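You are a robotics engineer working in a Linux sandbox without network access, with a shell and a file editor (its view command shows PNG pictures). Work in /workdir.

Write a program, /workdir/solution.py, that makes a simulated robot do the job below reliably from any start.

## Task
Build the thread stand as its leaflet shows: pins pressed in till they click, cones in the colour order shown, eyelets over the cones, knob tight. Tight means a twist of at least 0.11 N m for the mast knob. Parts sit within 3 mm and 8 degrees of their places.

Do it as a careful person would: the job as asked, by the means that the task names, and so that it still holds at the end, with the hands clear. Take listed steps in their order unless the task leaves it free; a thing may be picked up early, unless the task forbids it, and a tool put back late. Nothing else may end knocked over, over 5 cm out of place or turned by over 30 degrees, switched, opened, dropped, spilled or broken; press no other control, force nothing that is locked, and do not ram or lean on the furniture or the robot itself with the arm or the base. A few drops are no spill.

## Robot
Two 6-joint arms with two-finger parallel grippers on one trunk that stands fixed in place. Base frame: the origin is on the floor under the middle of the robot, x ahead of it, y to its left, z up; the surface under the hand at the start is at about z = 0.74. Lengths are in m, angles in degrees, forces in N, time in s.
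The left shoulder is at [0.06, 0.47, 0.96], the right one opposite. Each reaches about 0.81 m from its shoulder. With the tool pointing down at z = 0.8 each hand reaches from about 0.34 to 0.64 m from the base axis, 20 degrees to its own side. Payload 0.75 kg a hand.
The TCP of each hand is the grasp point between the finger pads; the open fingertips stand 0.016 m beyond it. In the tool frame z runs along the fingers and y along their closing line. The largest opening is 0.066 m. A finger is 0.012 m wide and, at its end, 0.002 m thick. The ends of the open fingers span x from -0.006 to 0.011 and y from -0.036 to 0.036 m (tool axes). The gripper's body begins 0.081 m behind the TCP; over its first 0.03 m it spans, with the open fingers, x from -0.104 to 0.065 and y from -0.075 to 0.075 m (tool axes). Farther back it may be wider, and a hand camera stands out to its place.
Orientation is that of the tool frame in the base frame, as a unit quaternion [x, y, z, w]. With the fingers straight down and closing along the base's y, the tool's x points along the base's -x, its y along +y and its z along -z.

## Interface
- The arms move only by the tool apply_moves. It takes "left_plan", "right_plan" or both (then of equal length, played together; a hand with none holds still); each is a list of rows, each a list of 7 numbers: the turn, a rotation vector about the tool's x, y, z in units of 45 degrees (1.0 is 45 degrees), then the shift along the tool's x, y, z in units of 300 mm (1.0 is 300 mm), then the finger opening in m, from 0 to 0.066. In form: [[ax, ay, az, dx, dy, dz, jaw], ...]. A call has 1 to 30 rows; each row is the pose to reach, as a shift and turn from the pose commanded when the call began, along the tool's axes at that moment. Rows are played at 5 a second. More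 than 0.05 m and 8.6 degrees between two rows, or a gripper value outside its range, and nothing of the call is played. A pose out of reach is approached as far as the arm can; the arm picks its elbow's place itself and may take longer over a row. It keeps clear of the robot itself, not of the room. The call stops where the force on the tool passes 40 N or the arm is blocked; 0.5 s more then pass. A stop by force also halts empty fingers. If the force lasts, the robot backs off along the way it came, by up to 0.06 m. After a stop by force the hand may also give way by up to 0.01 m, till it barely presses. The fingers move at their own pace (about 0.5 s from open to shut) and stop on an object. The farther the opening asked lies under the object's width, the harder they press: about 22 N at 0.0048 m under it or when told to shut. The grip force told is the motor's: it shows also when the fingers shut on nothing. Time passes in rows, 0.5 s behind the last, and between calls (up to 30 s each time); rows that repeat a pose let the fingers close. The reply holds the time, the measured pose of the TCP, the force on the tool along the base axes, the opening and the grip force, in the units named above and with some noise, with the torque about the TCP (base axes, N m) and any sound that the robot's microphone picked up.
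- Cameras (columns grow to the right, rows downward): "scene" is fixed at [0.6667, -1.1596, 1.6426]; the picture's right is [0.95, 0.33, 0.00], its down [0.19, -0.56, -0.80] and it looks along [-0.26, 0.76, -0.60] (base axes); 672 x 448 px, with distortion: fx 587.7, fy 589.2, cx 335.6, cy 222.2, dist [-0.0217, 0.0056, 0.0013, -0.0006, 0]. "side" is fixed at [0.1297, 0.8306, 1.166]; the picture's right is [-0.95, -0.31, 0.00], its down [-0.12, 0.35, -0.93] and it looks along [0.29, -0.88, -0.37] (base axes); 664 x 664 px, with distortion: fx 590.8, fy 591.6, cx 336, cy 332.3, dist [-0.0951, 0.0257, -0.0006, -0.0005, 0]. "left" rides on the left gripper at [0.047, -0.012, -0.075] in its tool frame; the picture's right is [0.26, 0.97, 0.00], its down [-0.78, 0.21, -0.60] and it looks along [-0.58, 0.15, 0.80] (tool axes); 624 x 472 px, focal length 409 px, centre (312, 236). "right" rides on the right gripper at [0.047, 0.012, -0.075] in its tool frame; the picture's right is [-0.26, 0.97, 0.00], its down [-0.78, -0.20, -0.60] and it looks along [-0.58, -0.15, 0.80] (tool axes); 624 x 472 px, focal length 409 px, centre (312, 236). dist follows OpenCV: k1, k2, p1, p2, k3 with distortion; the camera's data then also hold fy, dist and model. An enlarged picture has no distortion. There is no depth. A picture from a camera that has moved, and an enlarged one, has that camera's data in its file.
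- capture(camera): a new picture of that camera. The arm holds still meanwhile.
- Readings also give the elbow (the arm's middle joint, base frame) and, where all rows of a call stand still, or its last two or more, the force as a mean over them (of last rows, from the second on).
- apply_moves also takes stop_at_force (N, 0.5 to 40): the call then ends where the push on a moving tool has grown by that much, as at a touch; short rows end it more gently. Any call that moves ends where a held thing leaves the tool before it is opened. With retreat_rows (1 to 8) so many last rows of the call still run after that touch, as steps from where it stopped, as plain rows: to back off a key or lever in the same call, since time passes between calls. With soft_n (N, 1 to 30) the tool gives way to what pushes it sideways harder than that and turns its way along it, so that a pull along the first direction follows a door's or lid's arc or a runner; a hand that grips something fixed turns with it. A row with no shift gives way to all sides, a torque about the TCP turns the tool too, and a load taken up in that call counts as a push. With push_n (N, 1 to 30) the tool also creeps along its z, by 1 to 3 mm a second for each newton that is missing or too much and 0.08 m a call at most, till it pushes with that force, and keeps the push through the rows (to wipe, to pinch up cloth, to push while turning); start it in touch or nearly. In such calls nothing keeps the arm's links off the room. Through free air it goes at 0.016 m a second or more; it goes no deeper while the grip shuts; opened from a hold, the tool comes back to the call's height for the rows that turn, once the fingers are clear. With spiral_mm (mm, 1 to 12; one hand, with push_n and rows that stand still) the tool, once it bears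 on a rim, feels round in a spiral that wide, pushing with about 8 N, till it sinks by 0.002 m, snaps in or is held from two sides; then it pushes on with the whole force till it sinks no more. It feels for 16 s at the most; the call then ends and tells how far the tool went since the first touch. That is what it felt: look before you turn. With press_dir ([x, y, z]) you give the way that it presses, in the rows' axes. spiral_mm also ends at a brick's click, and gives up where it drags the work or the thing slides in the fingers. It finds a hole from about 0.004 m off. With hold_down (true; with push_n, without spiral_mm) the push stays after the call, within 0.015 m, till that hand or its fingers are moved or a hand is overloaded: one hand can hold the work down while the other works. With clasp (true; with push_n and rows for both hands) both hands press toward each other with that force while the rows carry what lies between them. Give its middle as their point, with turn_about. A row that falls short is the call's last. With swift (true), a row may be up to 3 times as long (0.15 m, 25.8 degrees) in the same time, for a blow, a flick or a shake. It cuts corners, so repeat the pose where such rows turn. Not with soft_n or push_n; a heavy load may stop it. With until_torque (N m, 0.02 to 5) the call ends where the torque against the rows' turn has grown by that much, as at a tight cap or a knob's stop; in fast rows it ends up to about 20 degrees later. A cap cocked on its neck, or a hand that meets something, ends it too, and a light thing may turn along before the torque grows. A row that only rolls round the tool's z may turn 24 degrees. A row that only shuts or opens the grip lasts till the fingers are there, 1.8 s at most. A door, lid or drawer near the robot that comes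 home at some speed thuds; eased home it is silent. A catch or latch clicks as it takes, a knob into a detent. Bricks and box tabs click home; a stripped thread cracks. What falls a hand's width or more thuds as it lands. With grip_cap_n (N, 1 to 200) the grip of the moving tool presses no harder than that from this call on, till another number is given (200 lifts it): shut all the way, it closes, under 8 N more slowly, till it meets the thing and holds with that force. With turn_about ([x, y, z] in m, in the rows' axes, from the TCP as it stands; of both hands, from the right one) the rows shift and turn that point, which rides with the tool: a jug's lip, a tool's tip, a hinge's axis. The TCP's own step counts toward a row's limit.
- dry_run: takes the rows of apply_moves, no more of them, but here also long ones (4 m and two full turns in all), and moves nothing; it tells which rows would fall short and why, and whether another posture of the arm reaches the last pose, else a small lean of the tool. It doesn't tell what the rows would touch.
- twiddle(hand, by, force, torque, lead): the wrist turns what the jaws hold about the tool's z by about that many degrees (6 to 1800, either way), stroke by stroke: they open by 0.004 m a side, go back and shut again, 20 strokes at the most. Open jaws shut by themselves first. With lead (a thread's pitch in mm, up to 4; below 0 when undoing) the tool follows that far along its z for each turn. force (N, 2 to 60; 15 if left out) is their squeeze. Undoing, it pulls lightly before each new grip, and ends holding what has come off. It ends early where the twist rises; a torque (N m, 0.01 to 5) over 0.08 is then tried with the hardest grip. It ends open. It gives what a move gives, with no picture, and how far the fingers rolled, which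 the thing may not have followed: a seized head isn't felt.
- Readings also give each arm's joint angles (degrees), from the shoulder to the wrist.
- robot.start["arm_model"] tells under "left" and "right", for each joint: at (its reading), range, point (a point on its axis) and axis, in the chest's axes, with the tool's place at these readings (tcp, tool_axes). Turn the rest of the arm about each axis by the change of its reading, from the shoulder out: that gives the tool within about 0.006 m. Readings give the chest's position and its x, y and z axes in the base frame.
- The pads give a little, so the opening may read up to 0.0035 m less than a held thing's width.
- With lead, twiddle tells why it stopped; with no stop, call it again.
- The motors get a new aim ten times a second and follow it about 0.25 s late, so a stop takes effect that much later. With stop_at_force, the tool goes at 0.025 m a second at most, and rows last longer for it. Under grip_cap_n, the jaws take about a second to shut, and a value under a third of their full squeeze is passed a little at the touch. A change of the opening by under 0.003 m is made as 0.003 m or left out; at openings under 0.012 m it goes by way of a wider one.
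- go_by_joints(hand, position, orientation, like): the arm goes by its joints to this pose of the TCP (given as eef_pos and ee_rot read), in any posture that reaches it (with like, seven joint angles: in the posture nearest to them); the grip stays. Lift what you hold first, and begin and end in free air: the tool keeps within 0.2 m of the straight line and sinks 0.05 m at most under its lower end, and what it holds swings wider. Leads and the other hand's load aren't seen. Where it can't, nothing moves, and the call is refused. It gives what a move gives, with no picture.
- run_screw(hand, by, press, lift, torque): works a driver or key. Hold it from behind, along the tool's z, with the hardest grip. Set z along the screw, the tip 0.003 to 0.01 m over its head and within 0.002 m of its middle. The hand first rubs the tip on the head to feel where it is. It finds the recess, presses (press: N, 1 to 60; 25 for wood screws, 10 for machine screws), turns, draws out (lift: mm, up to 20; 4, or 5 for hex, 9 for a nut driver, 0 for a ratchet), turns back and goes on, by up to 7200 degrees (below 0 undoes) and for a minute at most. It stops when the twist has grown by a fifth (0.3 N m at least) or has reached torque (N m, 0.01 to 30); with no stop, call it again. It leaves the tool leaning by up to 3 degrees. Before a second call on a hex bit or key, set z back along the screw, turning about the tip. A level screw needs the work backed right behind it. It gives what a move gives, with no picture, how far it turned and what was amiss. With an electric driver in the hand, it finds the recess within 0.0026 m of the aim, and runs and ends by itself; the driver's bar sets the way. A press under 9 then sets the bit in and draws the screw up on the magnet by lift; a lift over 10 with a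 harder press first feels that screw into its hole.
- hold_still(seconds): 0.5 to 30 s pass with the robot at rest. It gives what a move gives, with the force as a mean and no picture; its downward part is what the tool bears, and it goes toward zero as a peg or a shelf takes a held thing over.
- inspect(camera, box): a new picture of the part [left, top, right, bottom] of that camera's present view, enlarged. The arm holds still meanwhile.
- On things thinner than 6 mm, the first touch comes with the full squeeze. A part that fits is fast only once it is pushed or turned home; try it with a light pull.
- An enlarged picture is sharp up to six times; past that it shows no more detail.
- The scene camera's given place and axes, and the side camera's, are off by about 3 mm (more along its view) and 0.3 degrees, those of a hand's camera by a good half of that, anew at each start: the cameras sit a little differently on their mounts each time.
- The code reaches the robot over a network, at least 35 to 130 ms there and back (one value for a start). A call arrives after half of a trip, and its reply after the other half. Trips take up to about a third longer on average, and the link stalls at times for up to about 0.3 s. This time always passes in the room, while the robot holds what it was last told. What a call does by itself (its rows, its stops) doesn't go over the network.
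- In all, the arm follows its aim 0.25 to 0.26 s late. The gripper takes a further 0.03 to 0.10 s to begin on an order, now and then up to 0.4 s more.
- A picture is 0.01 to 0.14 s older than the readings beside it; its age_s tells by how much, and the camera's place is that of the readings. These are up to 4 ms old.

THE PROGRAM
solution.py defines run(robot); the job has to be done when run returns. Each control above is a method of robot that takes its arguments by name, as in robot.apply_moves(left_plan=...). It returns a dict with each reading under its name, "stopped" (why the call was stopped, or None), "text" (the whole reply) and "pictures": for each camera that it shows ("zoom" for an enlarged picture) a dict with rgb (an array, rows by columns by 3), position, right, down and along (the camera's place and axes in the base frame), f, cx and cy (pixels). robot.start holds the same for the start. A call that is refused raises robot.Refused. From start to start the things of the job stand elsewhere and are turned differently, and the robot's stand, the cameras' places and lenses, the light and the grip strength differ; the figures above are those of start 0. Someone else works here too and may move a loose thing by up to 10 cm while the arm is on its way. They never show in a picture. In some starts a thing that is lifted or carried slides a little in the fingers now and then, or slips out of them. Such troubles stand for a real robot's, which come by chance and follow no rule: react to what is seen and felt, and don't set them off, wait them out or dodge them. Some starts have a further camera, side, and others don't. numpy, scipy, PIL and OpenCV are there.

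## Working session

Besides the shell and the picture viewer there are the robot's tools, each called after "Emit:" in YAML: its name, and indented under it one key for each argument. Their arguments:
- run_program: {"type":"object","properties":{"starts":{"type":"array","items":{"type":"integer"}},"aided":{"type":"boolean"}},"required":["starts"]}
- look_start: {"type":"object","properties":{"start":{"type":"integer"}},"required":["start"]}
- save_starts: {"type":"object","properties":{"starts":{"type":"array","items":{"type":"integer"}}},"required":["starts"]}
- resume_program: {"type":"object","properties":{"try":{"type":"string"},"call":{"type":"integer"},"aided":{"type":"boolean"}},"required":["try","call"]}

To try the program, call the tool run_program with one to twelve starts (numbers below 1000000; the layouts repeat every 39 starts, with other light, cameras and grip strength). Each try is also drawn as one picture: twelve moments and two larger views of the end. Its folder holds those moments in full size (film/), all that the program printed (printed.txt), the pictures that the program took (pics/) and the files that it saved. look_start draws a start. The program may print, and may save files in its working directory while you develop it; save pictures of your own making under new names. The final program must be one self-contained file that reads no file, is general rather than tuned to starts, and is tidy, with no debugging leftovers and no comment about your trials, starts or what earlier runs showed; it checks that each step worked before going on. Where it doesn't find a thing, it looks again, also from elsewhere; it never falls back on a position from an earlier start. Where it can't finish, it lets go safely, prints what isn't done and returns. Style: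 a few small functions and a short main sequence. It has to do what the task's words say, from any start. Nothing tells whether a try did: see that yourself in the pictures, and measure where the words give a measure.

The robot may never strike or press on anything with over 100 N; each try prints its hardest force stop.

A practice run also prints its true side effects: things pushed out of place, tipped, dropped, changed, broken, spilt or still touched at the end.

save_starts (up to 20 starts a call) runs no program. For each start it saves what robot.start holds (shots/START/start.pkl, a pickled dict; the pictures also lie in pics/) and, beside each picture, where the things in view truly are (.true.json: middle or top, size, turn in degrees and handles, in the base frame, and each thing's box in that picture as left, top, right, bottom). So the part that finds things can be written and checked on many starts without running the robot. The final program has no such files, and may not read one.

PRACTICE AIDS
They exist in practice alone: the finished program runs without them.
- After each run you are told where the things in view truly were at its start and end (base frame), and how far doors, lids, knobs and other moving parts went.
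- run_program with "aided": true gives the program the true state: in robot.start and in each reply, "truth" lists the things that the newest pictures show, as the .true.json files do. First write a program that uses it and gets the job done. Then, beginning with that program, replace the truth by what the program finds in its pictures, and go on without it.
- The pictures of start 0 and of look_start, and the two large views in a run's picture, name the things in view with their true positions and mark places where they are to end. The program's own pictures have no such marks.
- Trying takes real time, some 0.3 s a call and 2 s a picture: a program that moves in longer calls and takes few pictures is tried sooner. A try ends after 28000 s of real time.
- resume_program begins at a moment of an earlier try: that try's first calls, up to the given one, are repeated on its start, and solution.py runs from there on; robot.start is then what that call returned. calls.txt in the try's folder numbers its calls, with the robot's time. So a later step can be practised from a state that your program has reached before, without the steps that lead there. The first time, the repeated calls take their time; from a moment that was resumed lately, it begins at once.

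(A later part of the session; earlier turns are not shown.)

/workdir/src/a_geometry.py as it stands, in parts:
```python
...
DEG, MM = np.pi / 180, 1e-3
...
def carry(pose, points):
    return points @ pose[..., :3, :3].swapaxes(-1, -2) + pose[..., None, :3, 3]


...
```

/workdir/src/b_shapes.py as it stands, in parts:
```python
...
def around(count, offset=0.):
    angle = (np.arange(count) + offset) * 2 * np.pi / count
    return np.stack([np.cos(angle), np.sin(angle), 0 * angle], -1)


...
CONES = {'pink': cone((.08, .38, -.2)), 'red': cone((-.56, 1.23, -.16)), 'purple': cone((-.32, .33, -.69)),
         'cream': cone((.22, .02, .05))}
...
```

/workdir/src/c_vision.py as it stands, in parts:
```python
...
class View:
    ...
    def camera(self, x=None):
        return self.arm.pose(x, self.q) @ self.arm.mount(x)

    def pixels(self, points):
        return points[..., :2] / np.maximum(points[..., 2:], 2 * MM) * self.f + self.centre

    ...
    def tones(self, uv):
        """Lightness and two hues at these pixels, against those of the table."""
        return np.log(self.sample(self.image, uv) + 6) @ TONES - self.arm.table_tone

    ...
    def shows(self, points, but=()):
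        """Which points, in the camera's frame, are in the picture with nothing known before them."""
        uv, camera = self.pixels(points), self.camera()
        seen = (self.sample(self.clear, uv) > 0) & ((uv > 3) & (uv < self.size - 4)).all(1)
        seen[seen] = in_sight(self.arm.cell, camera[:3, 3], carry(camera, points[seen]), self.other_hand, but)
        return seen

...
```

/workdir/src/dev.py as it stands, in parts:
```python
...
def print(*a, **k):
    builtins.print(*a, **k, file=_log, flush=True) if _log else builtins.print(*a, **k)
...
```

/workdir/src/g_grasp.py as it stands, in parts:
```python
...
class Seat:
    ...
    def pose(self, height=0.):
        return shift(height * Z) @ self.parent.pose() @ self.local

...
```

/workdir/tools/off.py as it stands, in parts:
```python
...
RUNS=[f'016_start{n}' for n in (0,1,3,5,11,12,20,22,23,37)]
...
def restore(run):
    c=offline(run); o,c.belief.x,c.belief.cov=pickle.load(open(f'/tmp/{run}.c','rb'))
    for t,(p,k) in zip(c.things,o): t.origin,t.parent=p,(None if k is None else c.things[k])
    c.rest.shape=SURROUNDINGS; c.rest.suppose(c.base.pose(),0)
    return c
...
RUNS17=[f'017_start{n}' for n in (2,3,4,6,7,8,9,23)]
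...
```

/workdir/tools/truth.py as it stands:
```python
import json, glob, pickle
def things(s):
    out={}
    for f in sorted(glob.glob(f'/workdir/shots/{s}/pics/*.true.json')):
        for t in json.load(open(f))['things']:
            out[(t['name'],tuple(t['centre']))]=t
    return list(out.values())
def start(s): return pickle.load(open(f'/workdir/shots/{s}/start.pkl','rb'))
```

```bash
cd /workdir && cat tools/feas.py; cat tools/lib.py; ls /tmp/*.c | wc -l; cat > /tmp/t.py <<'E'
exec(open('/workdir/tools/off.py').read())
from itertools import permutations
for run in RUNS17+RUNS:
    try: c=restore(run)
    except Exception as e: print(run,e); continue
    if not c.leaflet.known: print(run,'no leaflet'); continue
    ring=around(12)[:,[2,0,1]]*8*MM
    spots=np.array([[0,y,33] for y in (-74.5,-109.5,-144.5,-179.5)])*MM
    out=[]
    for v in c.views:
        P=carry(inv(v.camera())@c.leaflet.pose(),(spots[:,None]+ring).reshape(-1,3))
        ok=v.shows(P).reshape(4,-1)
        t=v.tones(v.pixels(P)).reshape(4,-1,3); t[~ok]=np.nan; out.append(t)
    t=np.concatenate(out,1); m=np.nanmedian(t,1)
    paints=np.array([s.paint for s in CONES.values()])
    cost=sorted((round(float((((m-m.mean(0))-(paints[list(p)]-paints.mean(0)))**2).sum()),2),p) for p in permutations(range(4)))
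    print(run,np.isfinite(t[...,0]).sum(1),m.round(2).tolist(),cost[:2])
E
python /tmp/t.py
```

```text
exec(open('/workdir/tools/off.py').read())
import json
_st['verbose']=False
PLATE={int(k):v for k,v in json.load(open('/workdir/tools/plates.json')).items()}
def true_cell(n):
    c=Cell(Fake(n)); T=true_things(n); by=lambda s:[t for t in T if t['name']==s]
    bx,by_=PLATE[n]; c.base.suppose(shift([bx,by_,TABLE]),0); c.rest.shape=SURROUNDINGS; c.rest.suppose(c.base.pose(),0)
    c.leaflet.suppose(c.base.pose()@shift([.15,.02,.005])@spin(1,30*DEG),0)
    at=lambda t:shift([*t['centre'][:2],TABLE])
    for g,s in((c.pads,'felt pad'),(c.holders,'cone holder'),(c.cones,'overlock cone'),([c.bobbin],'wound bobbin')):
        for k,t in zip(g,by(s)): k.suppose(at(t),0)
    t=by('guide bar')[0]; c.bar.suppose(at(t)@spin(2,(t['yaw']+90)*DEG)@shift(.0289*X),0)
    t=by('mast')[0]; c.rack.suppose(at(t)@spin(2,(t['yaw']+90)*DEG)@shift(.1*Y),0); c.mast.suppose(c.rack.pose()@shift([0,-.1,.004]),0,c.rack)
    for k,p in enumerate(c.pins): p.suppose(c.rack.pose()@shift([0,.1-.05*k,.004]),0,c.rack)
    r=np.random.default_rng(n)
    while True:
        p=c.base.point((r.uniform(-200,-80),r.uniform(-330,200),0))
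        if c.vacant(p[None])>.035: break
    c.knob.suppose(shift(p),0)
    for a in c.arms: a.reading=solve(a.root(),outlook(a,*OUTLOOKS[-1]))
    return c
_st['plans']=False
def bring(c,things,seat,out):
    for hop in range(3):
        try: t,arm,g,s=plan(things,seat)
        except Trouble:
            t=things[0]; why=[int(np.isfinite(rate(a,t,t.pose(),.045)).any()) for a in c.arms]+[int(np.isfinite(rate_seat(a,t,seat)).any()) for a in c.arms]
            out.append(f'**{t.name.split()[-1]}{why}**'); t.suppose(seat.pose(),0,seat.parent); return t
        things=[t]; cost=_st['plan']
        t.suppose(s.pose(),0,s.parent); tilt=np.arccos(-HANDLING[t.shape].grips[g][2,2])/DEG
        out.append(f"{t.name.split()[-1][:3]}:{arm.side[0]}{tilt:.0f}/{cost:.1f}{'' if s is seat else '>'}{'*'*int(cost>(4 if s is seat else 8))}")
        if s is seat: return t
    out.append('**LOOP**'); t.suppose(seat.pose(),0,seat.parent); return t
def whole(n):
    c=true_cell(n); out=[]; t0=time.process_time()
    for group,z,depth,drop,order in((c.pins,3.6,18.4,0,ORD[0]),(c.pads,22,85,3,ORD[1]),(c.holders,30,77,3,ORD[2])):
        left=list(group)
        for k in order: left.remove(bring(c,left,Seat(c.base,(0,ROW[k],z),depth,drop),out))
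    bring(c,[c.bobbin],Seat(c.base,PEG,18,10),out); bring(c,[c.mast],Seat(c.base,SOCKET-18*Z,18),out)
    for k in ORD[3]: bring(c,[c.cones[k]],Seat(c.base,(0,ROW[k],30),77,3),out)
    bring(c,[c.bar],Seat(c.mast,(0,0,199),25,2),out); bring(c,[c.knob],Seat(c.mast,(0,0,221),3),out)
    print(n,PLATE[n],' '.join(o for o in out if ALL or '*' in o),sum('>' in o for o in out),'relays',f'{time.process_time()-t0:.0f}s',flush=True)
ORD=[[1,2,0,3]]*4; ALL=False
if __name__=='__main__':
    ALL=len(sys.argv)<6
    for n in map(int,sys.argv[1:]): whole(n)
import glob,sys,pickle
for f in sorted(glob.glob('/workdir/src/?_*.py'))+['/workdir/src/dev.py']: exec(compile(open(f).read(),f,'exec'))
sys.path.insert(0,'/workdir/tools'); from mont import mont
import json
def load_pic(f):
    d=json.load(open(f[:-4]+'.json')); d['rgb']=cv2.imread(f)[...,::-1].copy(); return d
class Fake:
    def __init__(s,n): s.start=pickle.load(open(f'/workdir/shots/{n}/start.pkl','rb'))
_st['save']=False
18
   fit 1 l fingers share 0.99 n 140 w 1.5 d [-2.5 -0.1  1.7] [-0. -0.  0.] sd [0.05 0.05 0.13 0.13 0.15 0.09] 
   fit 2 r fingers share 0.99 n 140 w 2.0 d [-0.6  0.3  3.5] [ 0.1 -0.  -0.1] sd [0.05 0.05 0.13 0.13 0.15 0.09] 
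017_start2 [60 51 60 55] [[-0.49, 0.15, -0.07], [-0.67, 0.12, -0.04], [-0.42, -0.01, 0.02], [-0.64, 0.07, -0.11]] [(1.07, (0, 1, 3, 2)), (1.23, (2, 1, 3, 0))]
   fit 3 l fingers share 0.93 n 140 w 2.4 d [ 2.   1.3 -2.7] [-0.2 -0.2  0.2] sd [0.04 0.05 0.13 0.14 0.15 0.08] 
   fit 4 r fingers share 0.97 n 140 w 2.6 d [ 4.3  0.6 -2.3] [ 0.1 -0.1 -0.1] sd [0.04 0.05 0.12 0.13 0.15 0.08] 
017_start3 [71 60 60 58] [[-0.6, 0.13, -0.08], [-0.8, 0.17, -0.04], [-0.55, 0.01, 0.03], [-0.75, 0.06, -0.13]] [(0.99, (0, 1, 3, 2)), (1.15, (3, 1, 0, 2))]
   fit 5 l fingers share 0.99 n 140 w 2.3 d [-0.7 -0.   4.2] [-0.1 -0.   0.1] sd [0.05 0.05 0.14 0.13 0.15 0.09] 
   fit 6 r fingers share 1.00 n 140 w 2.0 d [-2.5 -0.   3. ] [ 0.1 -0.1  0. ] sd [0.05 0.05 0.13 0.13 0.15 0.09] 
017_start4 [48 56 48 49] [[-0.6, 0.16, -0.06], [-0.77, 0.13, -0.03], [-0.5, 0.0, 0.04], [-0.7, 0.02, -0.11]] [(1.06, (0, 1, 3, 2)), (1.2, (2, 1, 3, 0))]
   fit 7 l fingers share 0.99 n 140 w 2.9 d [-5.  -1.3  2.6] [-0.  -0.1 -0. ] sd [0.05 0.05 0.13 0.13 0.16 0.09] 
   fit 8 r fingers share 1.00 n 140 w 2.0 d [2.  1.6 0.8] [ 0.1 -0.1 -0.2] sd [0.04 0.05 0.12 0.13 0.15 0.08] 
017_start6 [84 84 63 69] [[-0.51, 0.14, -0.06], [-0.69, 0.16, -0.04], [-0.49, -0.01, 0.02], [-0.69, 0.06, -0.11]] [(1.03, (0, 1, 3, 2)), (1.18, (3, 1, 0, 2))]
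   fit 9 l fingers share 0.99 n 140 w 1.6 d [-0.5  1.2  2.9] [ 0.1 -0.1  0. ] sd [0.05 0.05 0.13 0.13 0.15 0.09] 
   fit 10 r fingers share 1.00 n 140 w 1.9 d [-3.   0.2  2.3] [ 0.  -0.1 -0. ] sd [0.05 0.05 0.13 0.13 0.15 0.09] 
017_start7 [72 83 89 90] [[-0.43, 0.18, -0.08], [-0.65, 0.24, -0.04], [-0.35, 0.0, 0.04], [-0.55, 0.05, -0.14]] [(0.88, (0, 1, 3, 2)), (1.04, (2, 1, 3, 0))]
   fit 11 l fingers share 0.97 n 140 w 1.6 d [-1.   1.7  2.4] [-0.1 -0.   0. ] sd [0.05 0.05 0.14 0.13 0.15 0.09] 
   fit 12 r fingers share 0.99 n 140 w 2.3 d [-3.1 -1.   3. ] [-0.  -0.   0.1] sd [0.05 0.05 0.14 0.13 0.16 0.09] 
017_start8 [67 68 65 52] [[-0.61, 0.15, -0.06], [-0.82, 0.13, -0.04], [-0.58, -0.02, 0.01], [-0.78, 0.01, -0.11]] [(1.05, (0, 1, 3, 2)), (1.21, (3, 1, 0, 2))]
   fit 13 l fingers share 1.00 n 140 w 1.4 d [-1.5  0.4  1. ] [-0.1 -0.1  0.1] sd [0.04 0.05 0.13 0.13 0.15 0.09] 
   fit 14 r fingers share 1.00 n 140 w 2.4 d [-1.9  0.5  4.4] [ 0. -0. -0.] sd [0.05 0.05 0.13 0.13 0.15 0.09] 
017_start9 [57 59 59 54] [[-0.62, 0.16, -0.06], [-0.82, 0.16, -0.03], [-0.6, -0.0, 0.03], [-0.82, 0.01, -0.12]] [(1.01, (0, 1, 3, 2)), (1.18, (3, 1, 0, 2))]
   fit 15 l fingers share 1.00 n 140 w 1.0 d [-0.5  1.1  0.7] [ 0.  -0.2 -0. ] sd [0.04 0.05 0.13 0.13 0.15 0.08] 
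   fit 16 r fingers share 0.98 n 140 w 1.0 d [ 1.2 -0.9  0. ] [ 0.  -0.1  0.1] sd [0.04 0.05 0.13 0.13 0.15 0.08] 
017_start23 [66 60 60 48] [[-0.51, 0.12, -0.05], [-0.66, 0.18, -0.03], [-0.43, 0.01, 0.04], [-0.62, 0.02, -0.11]] [(1.0, (0, 1, 3, 2)), (1.15, (2, 1, 3, 0))]
   fit 17 l fingers share 0.96 n 140 w 1.1 d [ 0.3  1.2 -0.9] [-0.1 -0.1 -0. ] sd [0.04 0.05 0.13 0.13 0.15 0.09] 
   fit 18 r fingers share 0.99 n 140 w 0.9 d [0.2 0.1 1.2] [ 0.  -0.1  0.1] sd [0.04 0.05 0.13 0.13 0.15 0.08] 
016_start0 too many values to unpack (expected 2)
   fit 19 l fingers share 0.99 n 140 w 0.8 d [ 1.3  0.5 -0.4] [-0.1 -0.  -0. ] sd [0.04 0.05 0.13 0.13 0.15 0.08] 
   fit 20 r fingers share 0.96 n 140 w 1.5 d [-1.3 -1.   0.9] [ 0.2 -0.1 -0.1] sd [0.05 0.05 0.13 0.13 0.15 0.09] 
016_start1 too many values to unpack (expected 2)
   fit 21 l fingers share 0.95 n 140 w 2.4 d [ 2.   1.3 -2.7] [-0.2 -0.2  0.2] sd [0.04 0.05 0.13 0.14 0.15 0.08] 
   fit 22 r fingers share 0.98 n 140 w 2.6 d [ 4.3  0.6 -2.2] [ 0.1 -0.1 -0.1] sd [0.04 0.05 0.12 0.13 0.15 0.08] 
016_start3 too many values to unpack (expected 2)
   fit 23 l fingers share 0.99 n 140 w 1.5 d [-1.6  1.7  1.1] [-0.1 -0.1  0.1] sd [0.05 0.05 0.13 0.13 0.15 0.09] 
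   fit 24 r fingers share 1.00 n 140 w 1.7 d [-2.7  1.9  0.4] [ 0.  -0.  -0.1] sd [0.04 0.05 0.12 0.13 0.15 0.09] 
016_start5 too many values to unpack (expected 2)
   fit 25 l fingers share 0.98 n 140 w 3.2 d [-4.1  0.1  4.9] [-0.   0.   0.1] sd [0.05 0.05 0.14 0.13 0.16 0.09] 
   fit 26 r fingers share 1.00 n 140 w 0.9 d [ 0.3 -1.1 -0.4] [ 0.1 -0.  -0. ] sd [0.04 0.05 0.13 0.13 0.15 0.08] 
016_start11 too many values to unpack (expected 2)
   fit 27 l fingers share 0.99 n 140 w 1.4 d [1.2 1.  1.7] [-0.  -0.1 -0.1] sd [0.04 0.05 0.13 0.13 0.15 0.08] 
   fit 28 r fingers share 1.00 n 140 w 3.1 d [-3.3  1.6  5. ] [-0.  -0.1 -0.1] sd [0.05 0.05 0.14 0.13 0.16 0.09] 
016_start12 too many values to unpack (expected 2)
   fit 29 l fingers share 1.00 n 140 w 1.5 d [-2.  -0.2  1.9] [-0.1 -0.1  0.1] sd [0.04 0.05 0.13 0.13 0.15 0.09] 
   fit 30 r fingers share 0.99 n 140 w 1.2 d [-0.5 -1.9  1.1] [ 0.1 -0.   0. ] sd [0.04 0.05 0.13 0.13 0.15 0.09] 
016_start20 too many values to unpack (expected 2)
   fit 31 l fingers share 1.00 n 140 w 2.1 d [-1.4 -1.2  3.2] [-0.1 -0.   0.2] sd [0.05 0.05 0.13 0.13 0.15 0.09] 
   fit 32 r fingers share 1.00 n 140 w 1.3 d [-0.6  0.5  2.5] [-0.1 -0.   0. ] sd [0.04 0.05 0.13 0.13 0.15 0.09] 
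016_start22 too many values to unpack (expected 2)
   fit 33 l fingers share 0.99 n 140 w 1.1 d [-0.5  1.1  0.7] [ 0.  -0.2 -0. ] sd [0.04 0.05 0.13 0.13 0.15 0.08] 
   fit 34 r fingers share 0.99 n 140 w 1.0 d [ 1.2 -0.9  0. ] [ 0.  -0.1  0.1] sd [0.04 0.05 0.13 0.13 0.15 0.08] 
016_start23 too many values to unpack (expected 2)
   fit 35 l fingers share 0.99 n 140 w 1.3 d [-1.9  0.6 -1.3] [-0.  -0.1 -0. ] sd [0.04 0.05 0.13 0.13 0.15 0.09] 
   fit 36 r fingers share 0.98 n 140 w 1.0 d [ 0.9 -0.4  1. ] [ 0.1 -0.  -0.1] sd [0.04 0.05 0.14 0.13 0.15 0.08] 
016_start37 too many values to unpack (expected 2)
```

```bash
cd /workdir; ls; wc -l src/*.py exp/common.py; cat src/a_geometry.py src/b_shapes.py
```

```text
build.py
exp
pics
runs
shots
solution.py
src
src_old1
src_old2
src_old3
start0
tools
view
  162 src/a_geometry.py
  139 src/b_shapes.py
  275 src/c_vision.py
  161 src/d_arm.py
   46 src/dev.py
   77 src/e_plan.py
  141 src/f_cell.py
  117 src/g_grasp.py
  156 src/h_handle.py
   59 exp/common.py
 1333 total
"""Builds the thread stand of the leaflet with two arms and their hand cameras."""
from contextlib import suppress
from copy import copy
from functools import cache
from itertools import product
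from types import SimpleNamespace

import cv2
import numpy as np
from numpy.linalg import inv, norm
from scipy.spatial.distance import cdist
from scipy.spatial.transform import Rotation

DEG, MM = np.pi / 180, 1e-3
X, Y, Z = np.eye(3)
TABLE, OPEN = .74, .066


class Trouble(Exception):
    """A step did not work out."""


# ---------------------------------------------------------------- geometry

def shift(p):
    pose = np.tile(np.eye(4), np.shape(p)[:-1] + (1, 1))
    pose[..., :3, 3] = p
    return pose


def spin(axis, angle):
    i, j = (axis + 1) % 3, (axis + 2) % 3
    pose = np.tile(np.eye(4), np.shape(angle) + (1, 1))
    pose[..., i, i] = pose[..., j, j] = np.cos(angle)
    pose[..., j, i], pose[..., i, j] = np.sin(angle), -np.sin(angle)
    return pose


def twist(v):
    pose = shift(v[:3])
    pose[:3, :3] = cv2.Rodrigues(np.array(v[3:], float))[0]
    return pose


def untwist(pose):
    return np.concatenate([pose[..., :3, 3], Rotation.from_matrix(pose[..., :3, :3]).as_rotvec()], -1)


def carry(pose, points):
    return points @ pose[..., :3, :3].swapaxes(-1, -2) + pose[..., None, :3, 3]


def unit(v):
    return v / np.maximum(norm(v, axis=-1, keepdims=True), 1e-12)


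def heading(v):
    return np.arctan2(v[..., 1], v[..., 0])


def wrap(angle):
    return (angle + np.pi) % (2 * np.pi) - np.pi


def pointing(point, azimuth, tilt):
    """Tool pose at a point, with the fingers leaning from straight down toward an azimuth."""
    return shift(point) @ spin(2, azimuth) @ spin(1, np.pi - tilt)


def slopes(function, x, step=1e-5):
    here = function(x)
    return np.stack([(function(x + step * e) - here) / step for e in np.eye(len(x))], -1)


# -------------------------------------------------------------- kinematics

SHOULDERS = {'left': np.array([.06, .47, .96]), 'right': np.array([.06, -.47, .96])}
UPPER, FORE, HAND = np.array([.05955, 0, .3]), .3, .19974
LINKS = [(2, 0 * Z), (1, 0 * Z), (1, UPPER), (2, FORE * Z), (1, 0 * Z), (2, 0 * Z)]
CRANK = np.arctan2(UPPER[0], UPPER[2])
LOWEST, HIGHEST = np.array([[-150, -98, 33, -165, 10, -165], [150, 69.5, 172, 165, 121, 165]]) * DEG
MASSES = [(1, .79, .75 * UPPER), (2, .32, .106 * Z), (3, .41, -.049 * Z), (4, .115, .047 * Z),
          (5, .74, np.array([-.019, 0, .105]))]


def chain(root, q):
    """Poses of the six joints and of the tool, from the pose of the shoulder."""
    poses = [root]
    for k, (axis, offset) in enumerate(LINKS):
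        poses.append(poses[-1] @ shift(offset) @ spin(axis, q[..., k]))
    return poses[1:] + [poses[-1] @ shift(HAND * Z)]


def levers(poses, point):
    """How fast a point that rides with the tool moves with each joint."""
    return np.stack([np.cross(pose[..., :3, axis], point - pose[..., :3, 3])
                     for pose, (axis, _) in zip(poses, LINKS)], -1)


def weight_torques(q):
    poses, torques = chain(np.eye(4), q), np.zeros(np.shape(q))
    for link, mass, at in MASSES:
        centre = poses[link][..., :3, :3] @ at + poses[link][..., :3, 3]
        for k in range(1, link + 1):
            axis, lever = poses[k][..., :3, LINKS[k][0]], centre - poses[k][..., :3, 3]
            torques[..., k] += 9.81 * mass * (axis[..., 1] * lever[..., 0] - axis[..., 0] * lever[..., 1])
    return torques


def solve(root, tool):
    """Joint angles for tool poses; the elbow comes out straight where they are out of reach."""
    tool = inv(root) @ tool
    wrist = tool[..., :3, 3] - HAND * tool[..., :3, 2]
    waist, upper = heading(wrist), norm(UPPER)
    bend = np.arccos(np.clip(((wrist ** 2).sum(-1) - upper ** 2 - FORE ** 2) / (2 * upper * FORE), -1, 1))
    lean = (np.arctan2(norm(wrist[..., :2], axis=-1), wrist[..., 2])
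            - np.arctan2(FORE * np.sin(bend), upper + FORE * np.cos(bend)))
    rest = spin(1, -lean - bend) @ spin(2, -waist) @ tool
    return np.stack([waist, lean - CRANK, bend + CRANK, heading(rest[..., :, 2]),
                     np.arccos(np.clip(rest[..., 2, 2], -1, 1)), np.arctan2(rest[..., 2, 1], -rest[..., 2, 0])], -1)


def reachable(q):
    return ((q > LOWEST) & (q < HIGHEST)).all(-1)


# ------------------------------------------------------------------ belief

class Belief:
    """One Kalman filter over the arms' reading errors and the poses of all things."""

    def __init__(self):
        self.x, self.cov = np.zeros(0), np.zeros((0, 0))

    def add(self, sigmas):
        slots = len(self.x) + np.arange(len(sigmas))
        self.x, self.cov = np.pad(self.x, (0, len(slots))), np.pad(self.cov, (0, len(slots)))
        self.fade(slots, sigmas)
        return slots

    def fade(self, slots, sigmas, keep=0.):
        """Forgets these values, or all but a share of them."""
        self.x[slots] *= keep
        self.cov[slots] *= keep
        self.cov[:, slots] *= keep
        self.cov[slots, slots] += (1 - keep ** 2) * np.square(sigmas)

    def predict(self, pose_of, slots):
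        """A pose that depends on these values, its slopes and its covariance."""
        def varied(values):
            x = self.x.copy()
            x[slots] = values
            return untwist(inv(pose) @ pose_of(x))
        pose, jacobian = pose_of(self.x), np.zeros((6, len(self.x)))
        jacobian[:, slots] = slopes(varied, self.x[slots])
        return pose, jacobian, jacobian @ self.cov @ jacobian.T + np.diag(np.repeat([.1 * MM, .02 * DEG], 3) ** 2)

    def correct(self, jacobian, before, change, after):
        gain = self.cov @ jacobian.T @ inv(before)
        self.x += gain @ change
        self.cov -= gain @ (before - after) @ gain.T
        self.cov = (self.cov + self.cov.T) / 2


# ------------------------------------------------------------------ shapes
# An edge point is a row of five vectors: its place, its direction, the normals of the two faces that
# meet there, and the way in which the colour changes on leaving the thing (zero where any way will do).

ANY, DARK = np.zeros(3), np.ones(3) / 3
COOL = np.array([1, -.5, -.5])


def edge_rows(*columns):
    return np.stack(np.broadcast_arrays(*columns), -2).reshape(-1, 5, 3)


def around(count, offset=0.):
    angle = (np.arange(count) + offset) * 2 * np.pi / count
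    return np.stack([np.cos(angle), np.sin(angle), 0 * angle], -1)


def stroke(a, b, spacing, most=36):
    count = int(np.clip(norm(b - a, axis=-1).max() / spacing, 2, most))
    return a + np.multiply.outer((np.arange(count) + .5) / count, b - a)


def lathe(profile, tint, at=(0, 0, 0), foot=True):
    """Edges and bulk of a round body, from its (radius, height) pairs in mm, bottom up."""
    (r, z), at = np.array(profile).T * MM, np.array(at) * MM
    faces = np.r_[[[0, -1]], unit(np.c_[np.diff(z), -np.diff(r)]), [[0, 1]]]
    edges = []
    for k in range(not foot, len(r)):
        out = around(int(np.clip(r[k] / (.4 * MM), 14, 56)))
        below, above = (out * a + Z * b for a, b in faces[k:k + 2])
        edges.append(edge_rows(at + out * r[k] + Z * z[k], np.cross(Z, out), below, above, tint))
    for k in range(len(r) - 1):
        a, b = (at + around(60) * r[i] + Z * z[i] for i in (k, k + 1))
        sides = (around(60, half) * faces[k + 1, 0] + Z * faces[k + 1, 1] for half in (-.5, .5))
        edges.append(edge_rows(stroke(a, b, 2.5 * MM), unit(b - a), *sides, tint))
    bulk = [[*(at + Z * (z[k] + z[k + 1]) / 2), 0, 0, (z[k + 1] - z[k]) / 2, max(r[k:k + 2])] for k in range(len(r) - 1)]
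    return np.concatenate(edges), bulk, []


def block(low, high, tint, foot=True):
    """Edges and bulk of a box between two corners in mm."""
    middle, half = (np.add(high, low) * MM / 2, np.subtract(high, low) * MM / 2)
    edges = []
    for k, a, b in product(range(3), (-1, 1), (-1, 1)):
        along, first, second = np.roll(np.eye(3), -k, 0) * [[1], [a], [b]]
        if foot or (first + second)[2] >= 0:
            centre = middle + (first + second) * half
            edges.append(edge_rows(stroke(centre - along * half, centre + along * half, 1.5 * MM, 140), along, first, second, tint))
    return np.concatenate(edges), [[*middle, *half, 0]], []


def hole(at, size, square=False, tint=DARK):
    """The rim of a hole in a top face; its half width and place are in mm."""
    out = around(4 if square else 16)
    along = np.cross(Z, out)
    rim = stroke(out - along, out + along, .3) if square else out
    probes = (at + np.r_[around(6) * (size + 3.5), [0 * Z]]) * MM if tint is DARK else []
    return edge_rows((at + rim * size) * MM, along, Z + out * 1e-3, 0 * Z, tint), [], probes


class Shape:
    """A part's edges, its bulk as rounded boxes, its dark holes and its colour against the table's."""

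    def __init__(self, *pieces, paint=(0, 0, 0)):
        self.edges, self.bulk, self.holes = (np.array([row for piece in pieces for row in piece[k]]) for k in range(3))
        self.span, self.paint = norm(self.edges[:, 0], axis=1).max(), np.array(paint)
        self.round = all(row[6] for row in self.bulk)

    def outline(self, eye):
        """Places, directions, outward directions and tints of the edge points that face an eye."""
        place, along, first, second, tint = self.edges.transpose(1, 0, 2)
        facing = [((eye - place) * face).sum(1) > 0 for face in (first, second)]
        crease = facing[0] & facing[1] & ((first * second).sum(1) < .5)
        keep = (facing[0] != facing[1]) | crease
        outward = np.where(second.any(1)[:, None], first + second, first * [1, 1, 0])
        return place[keep], along[keep], unit(outward[keep]), (tint * ~crease[:, None])[keep]

    def distance(self, points):
        gap = np.abs(points[..., None, :] - self.bulk[:, :3]) - self.bulk[:, 3:6]
        side = norm(np.maximum(gap[..., :2], 0), axis=-1) + np.minimum(gap[..., :2].max(-1), 0) - self.bulk[:, 6]
        return (np.hypot(np.maximum(side, 0), np.maximum(gap[..., 2], 0))
                + np.minimum(np.maximum(side, gap[..., 2]), 0)).min(-1)

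    def hides(self, eye, points):
        """Whether the bulk lies between an eye and each point."""
        half = self.bulk[:, 3:6] + .9 * self.bulk[:, 6:] * (X + Y) - .5 * MM
        rays = (eye - points)[:, None] + 1e-9
        middle, reach = (self.bulk[:, :3] - points[:, None]) / rays, np.abs(half / rays)
        return (np.maximum((middle - reach).max(-1), .01) < np.minimum((middle + reach).min(-1), 1)).any(-1)


def cone(paint):
    return Shape(lathe([(24.8, 4), (27.8, 16), (21.5, 96), (13, 104)], ANY, foot=False),
                 lathe([(11.5, 104), (11.3, 110)], ANY, foot=False), hole((0, 0, 110), 8.8), paint=paint)


ROW = (129, 43, -43, -129)
HOLES = [np.array([0, y, 22]) for y in ROW]
SOCKET, PEG = np.array([60, 0, 22]), np.array([60, -129, 22])
BASE = Shape(block((-42, -170, 0), (78, 170, 22), COOL, foot=False), hole(SOCKET, 6.1, square=True),
             *(hole(at, 4.1) for at in HOLES), lathe([(2.5, 0), (2.5, 18)], ANY, PEG, foot=False), paint=(.04, -.12, -.06))
RACK = Shape(block((-35, -122, 0), (35, 122, 33.5), -COOL, foot=False), paint=(-.2, .27, .27))
PIN = Shape(lathe([(2.5, 0), (4, 1.5), (4, 101.5), (2.5, 103)], ANY))
PAD = Shape(lathe([(29, 0), (29, 7.2), (28, 8)], DARK), hole((0, 0, 8), 5.5, tint=ANY), paint=(-.95, -.03, -.12))
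HOLDER = Shape(lathe([(21, 0), (17.7, 33), (15.4, 37)], COOL), hole((0, 0, 37), 4.5), paint=(-.24, -.69, -.27))
BOBBIN = Shape(lathe([(10.5, 0), (10.5, 9)], ANY), hole((0, 0, 9), 3.1), paint=(-.18, -.02, -.08))
MAST = Shape(block((-6, -6, 0), (6, 6, 199), ANY), block((-4, -4, 199), (4, 4, 211), ANY, foot=False),
             lathe([(3, 211), (3, 222.8), (1.8, 224)], ANY, foot=False))
CONES = {'pink': cone((.08, .38, -.2)), 'red': cone((-.56, 1.23, -.16)), 'purple': cone((-.32, .33, -.69)),
         'cream': cone((.22, .02, .05))}
BAR = Shape(block((-9, -140, 0), (9, 140, 12), -DARK, foot=False), hole((0, 0, 12), 4.3, square=True),
            *(block((-53, y - 4, 0), (-9, y + 4, 4.4), -DARK, foot=False) for y in ROW),
            *(lathe([(6.7, 0), (6.7, 4.8)], -COOL, (-60, y, 0)) for y in ROW), paint=(.26, -.02, -.065))
KNOB = Shape(lathe([(12.1, 3.2), (12.1, 13.6)], DARK), hole((0, 0, 13.8), 3.2, tint=ANY), paint=(-.85, -.04, -.1))
LEAFLET = Shape((block((0, -210, 0), (.1, 210, 297), ANY)[0], block((0, -210, 0), (90, 210, 297), ANY)[1], []))
UNSEEN = Shape(block((450, -700, 0), (850, 700, 250), ANY), block((200, -700, 0), (850, 700, 120), ANY))
SURROUNDINGS = Shape(block((370, -900, 0), (600, 900, 255), ANY), block((-250, 580, 0), (400, 900, 130), ANY),
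                     block((80, 580, 0), (400, 900, 280), ANY))

# A finger's corners from the tip to the root, and its carriage; y counts from half the opening.
FINGER = np.array([[-1.3, .6, 16], [8.6, .6, 16], [8.6, 2.1, 16], [-1.3, 2.1, 16],
                   [-21.4, 5.7, -41.4], [19.3, 5.7, -41.4], [19.3, 30.2, -41.4], [-21.4, 30.2, -41.4]]) * MM
FINGERTIP, FINGER_PAD = np.array([[5.5, 0, 15], [3, 0, 5]]) * MM
CARRIAGE = np.array(list(product((-24, 22), (4, 50), (-48, -70)))) * MM


def open_fingers():
    """The edges of the open fingers as their own camera sees them."""
    pieces = []
    for side, (first, second, share) in product((-1, 1), [(0, 1, 1), (0, 4, .6), (2, 6, .4)]):
        corners = (FINGER + Y * OPEN / 2) * [1, side, 1]
        a, b = corners[first], corners[first] + share * (corners[second] - corners[first])
        eye = unit([.047, 0, -.075] - a)
        out = np.cross(eye, unit(b - a))
        out *= np.sign(out @ (a - corners.mean(0)))
        pieces.append((edge_rows(stroke(a, b, MM), unit(b - a), .1 * out + eye, .1 * out - eye, DARK), [], []))
    return Shape(*pieces)
```

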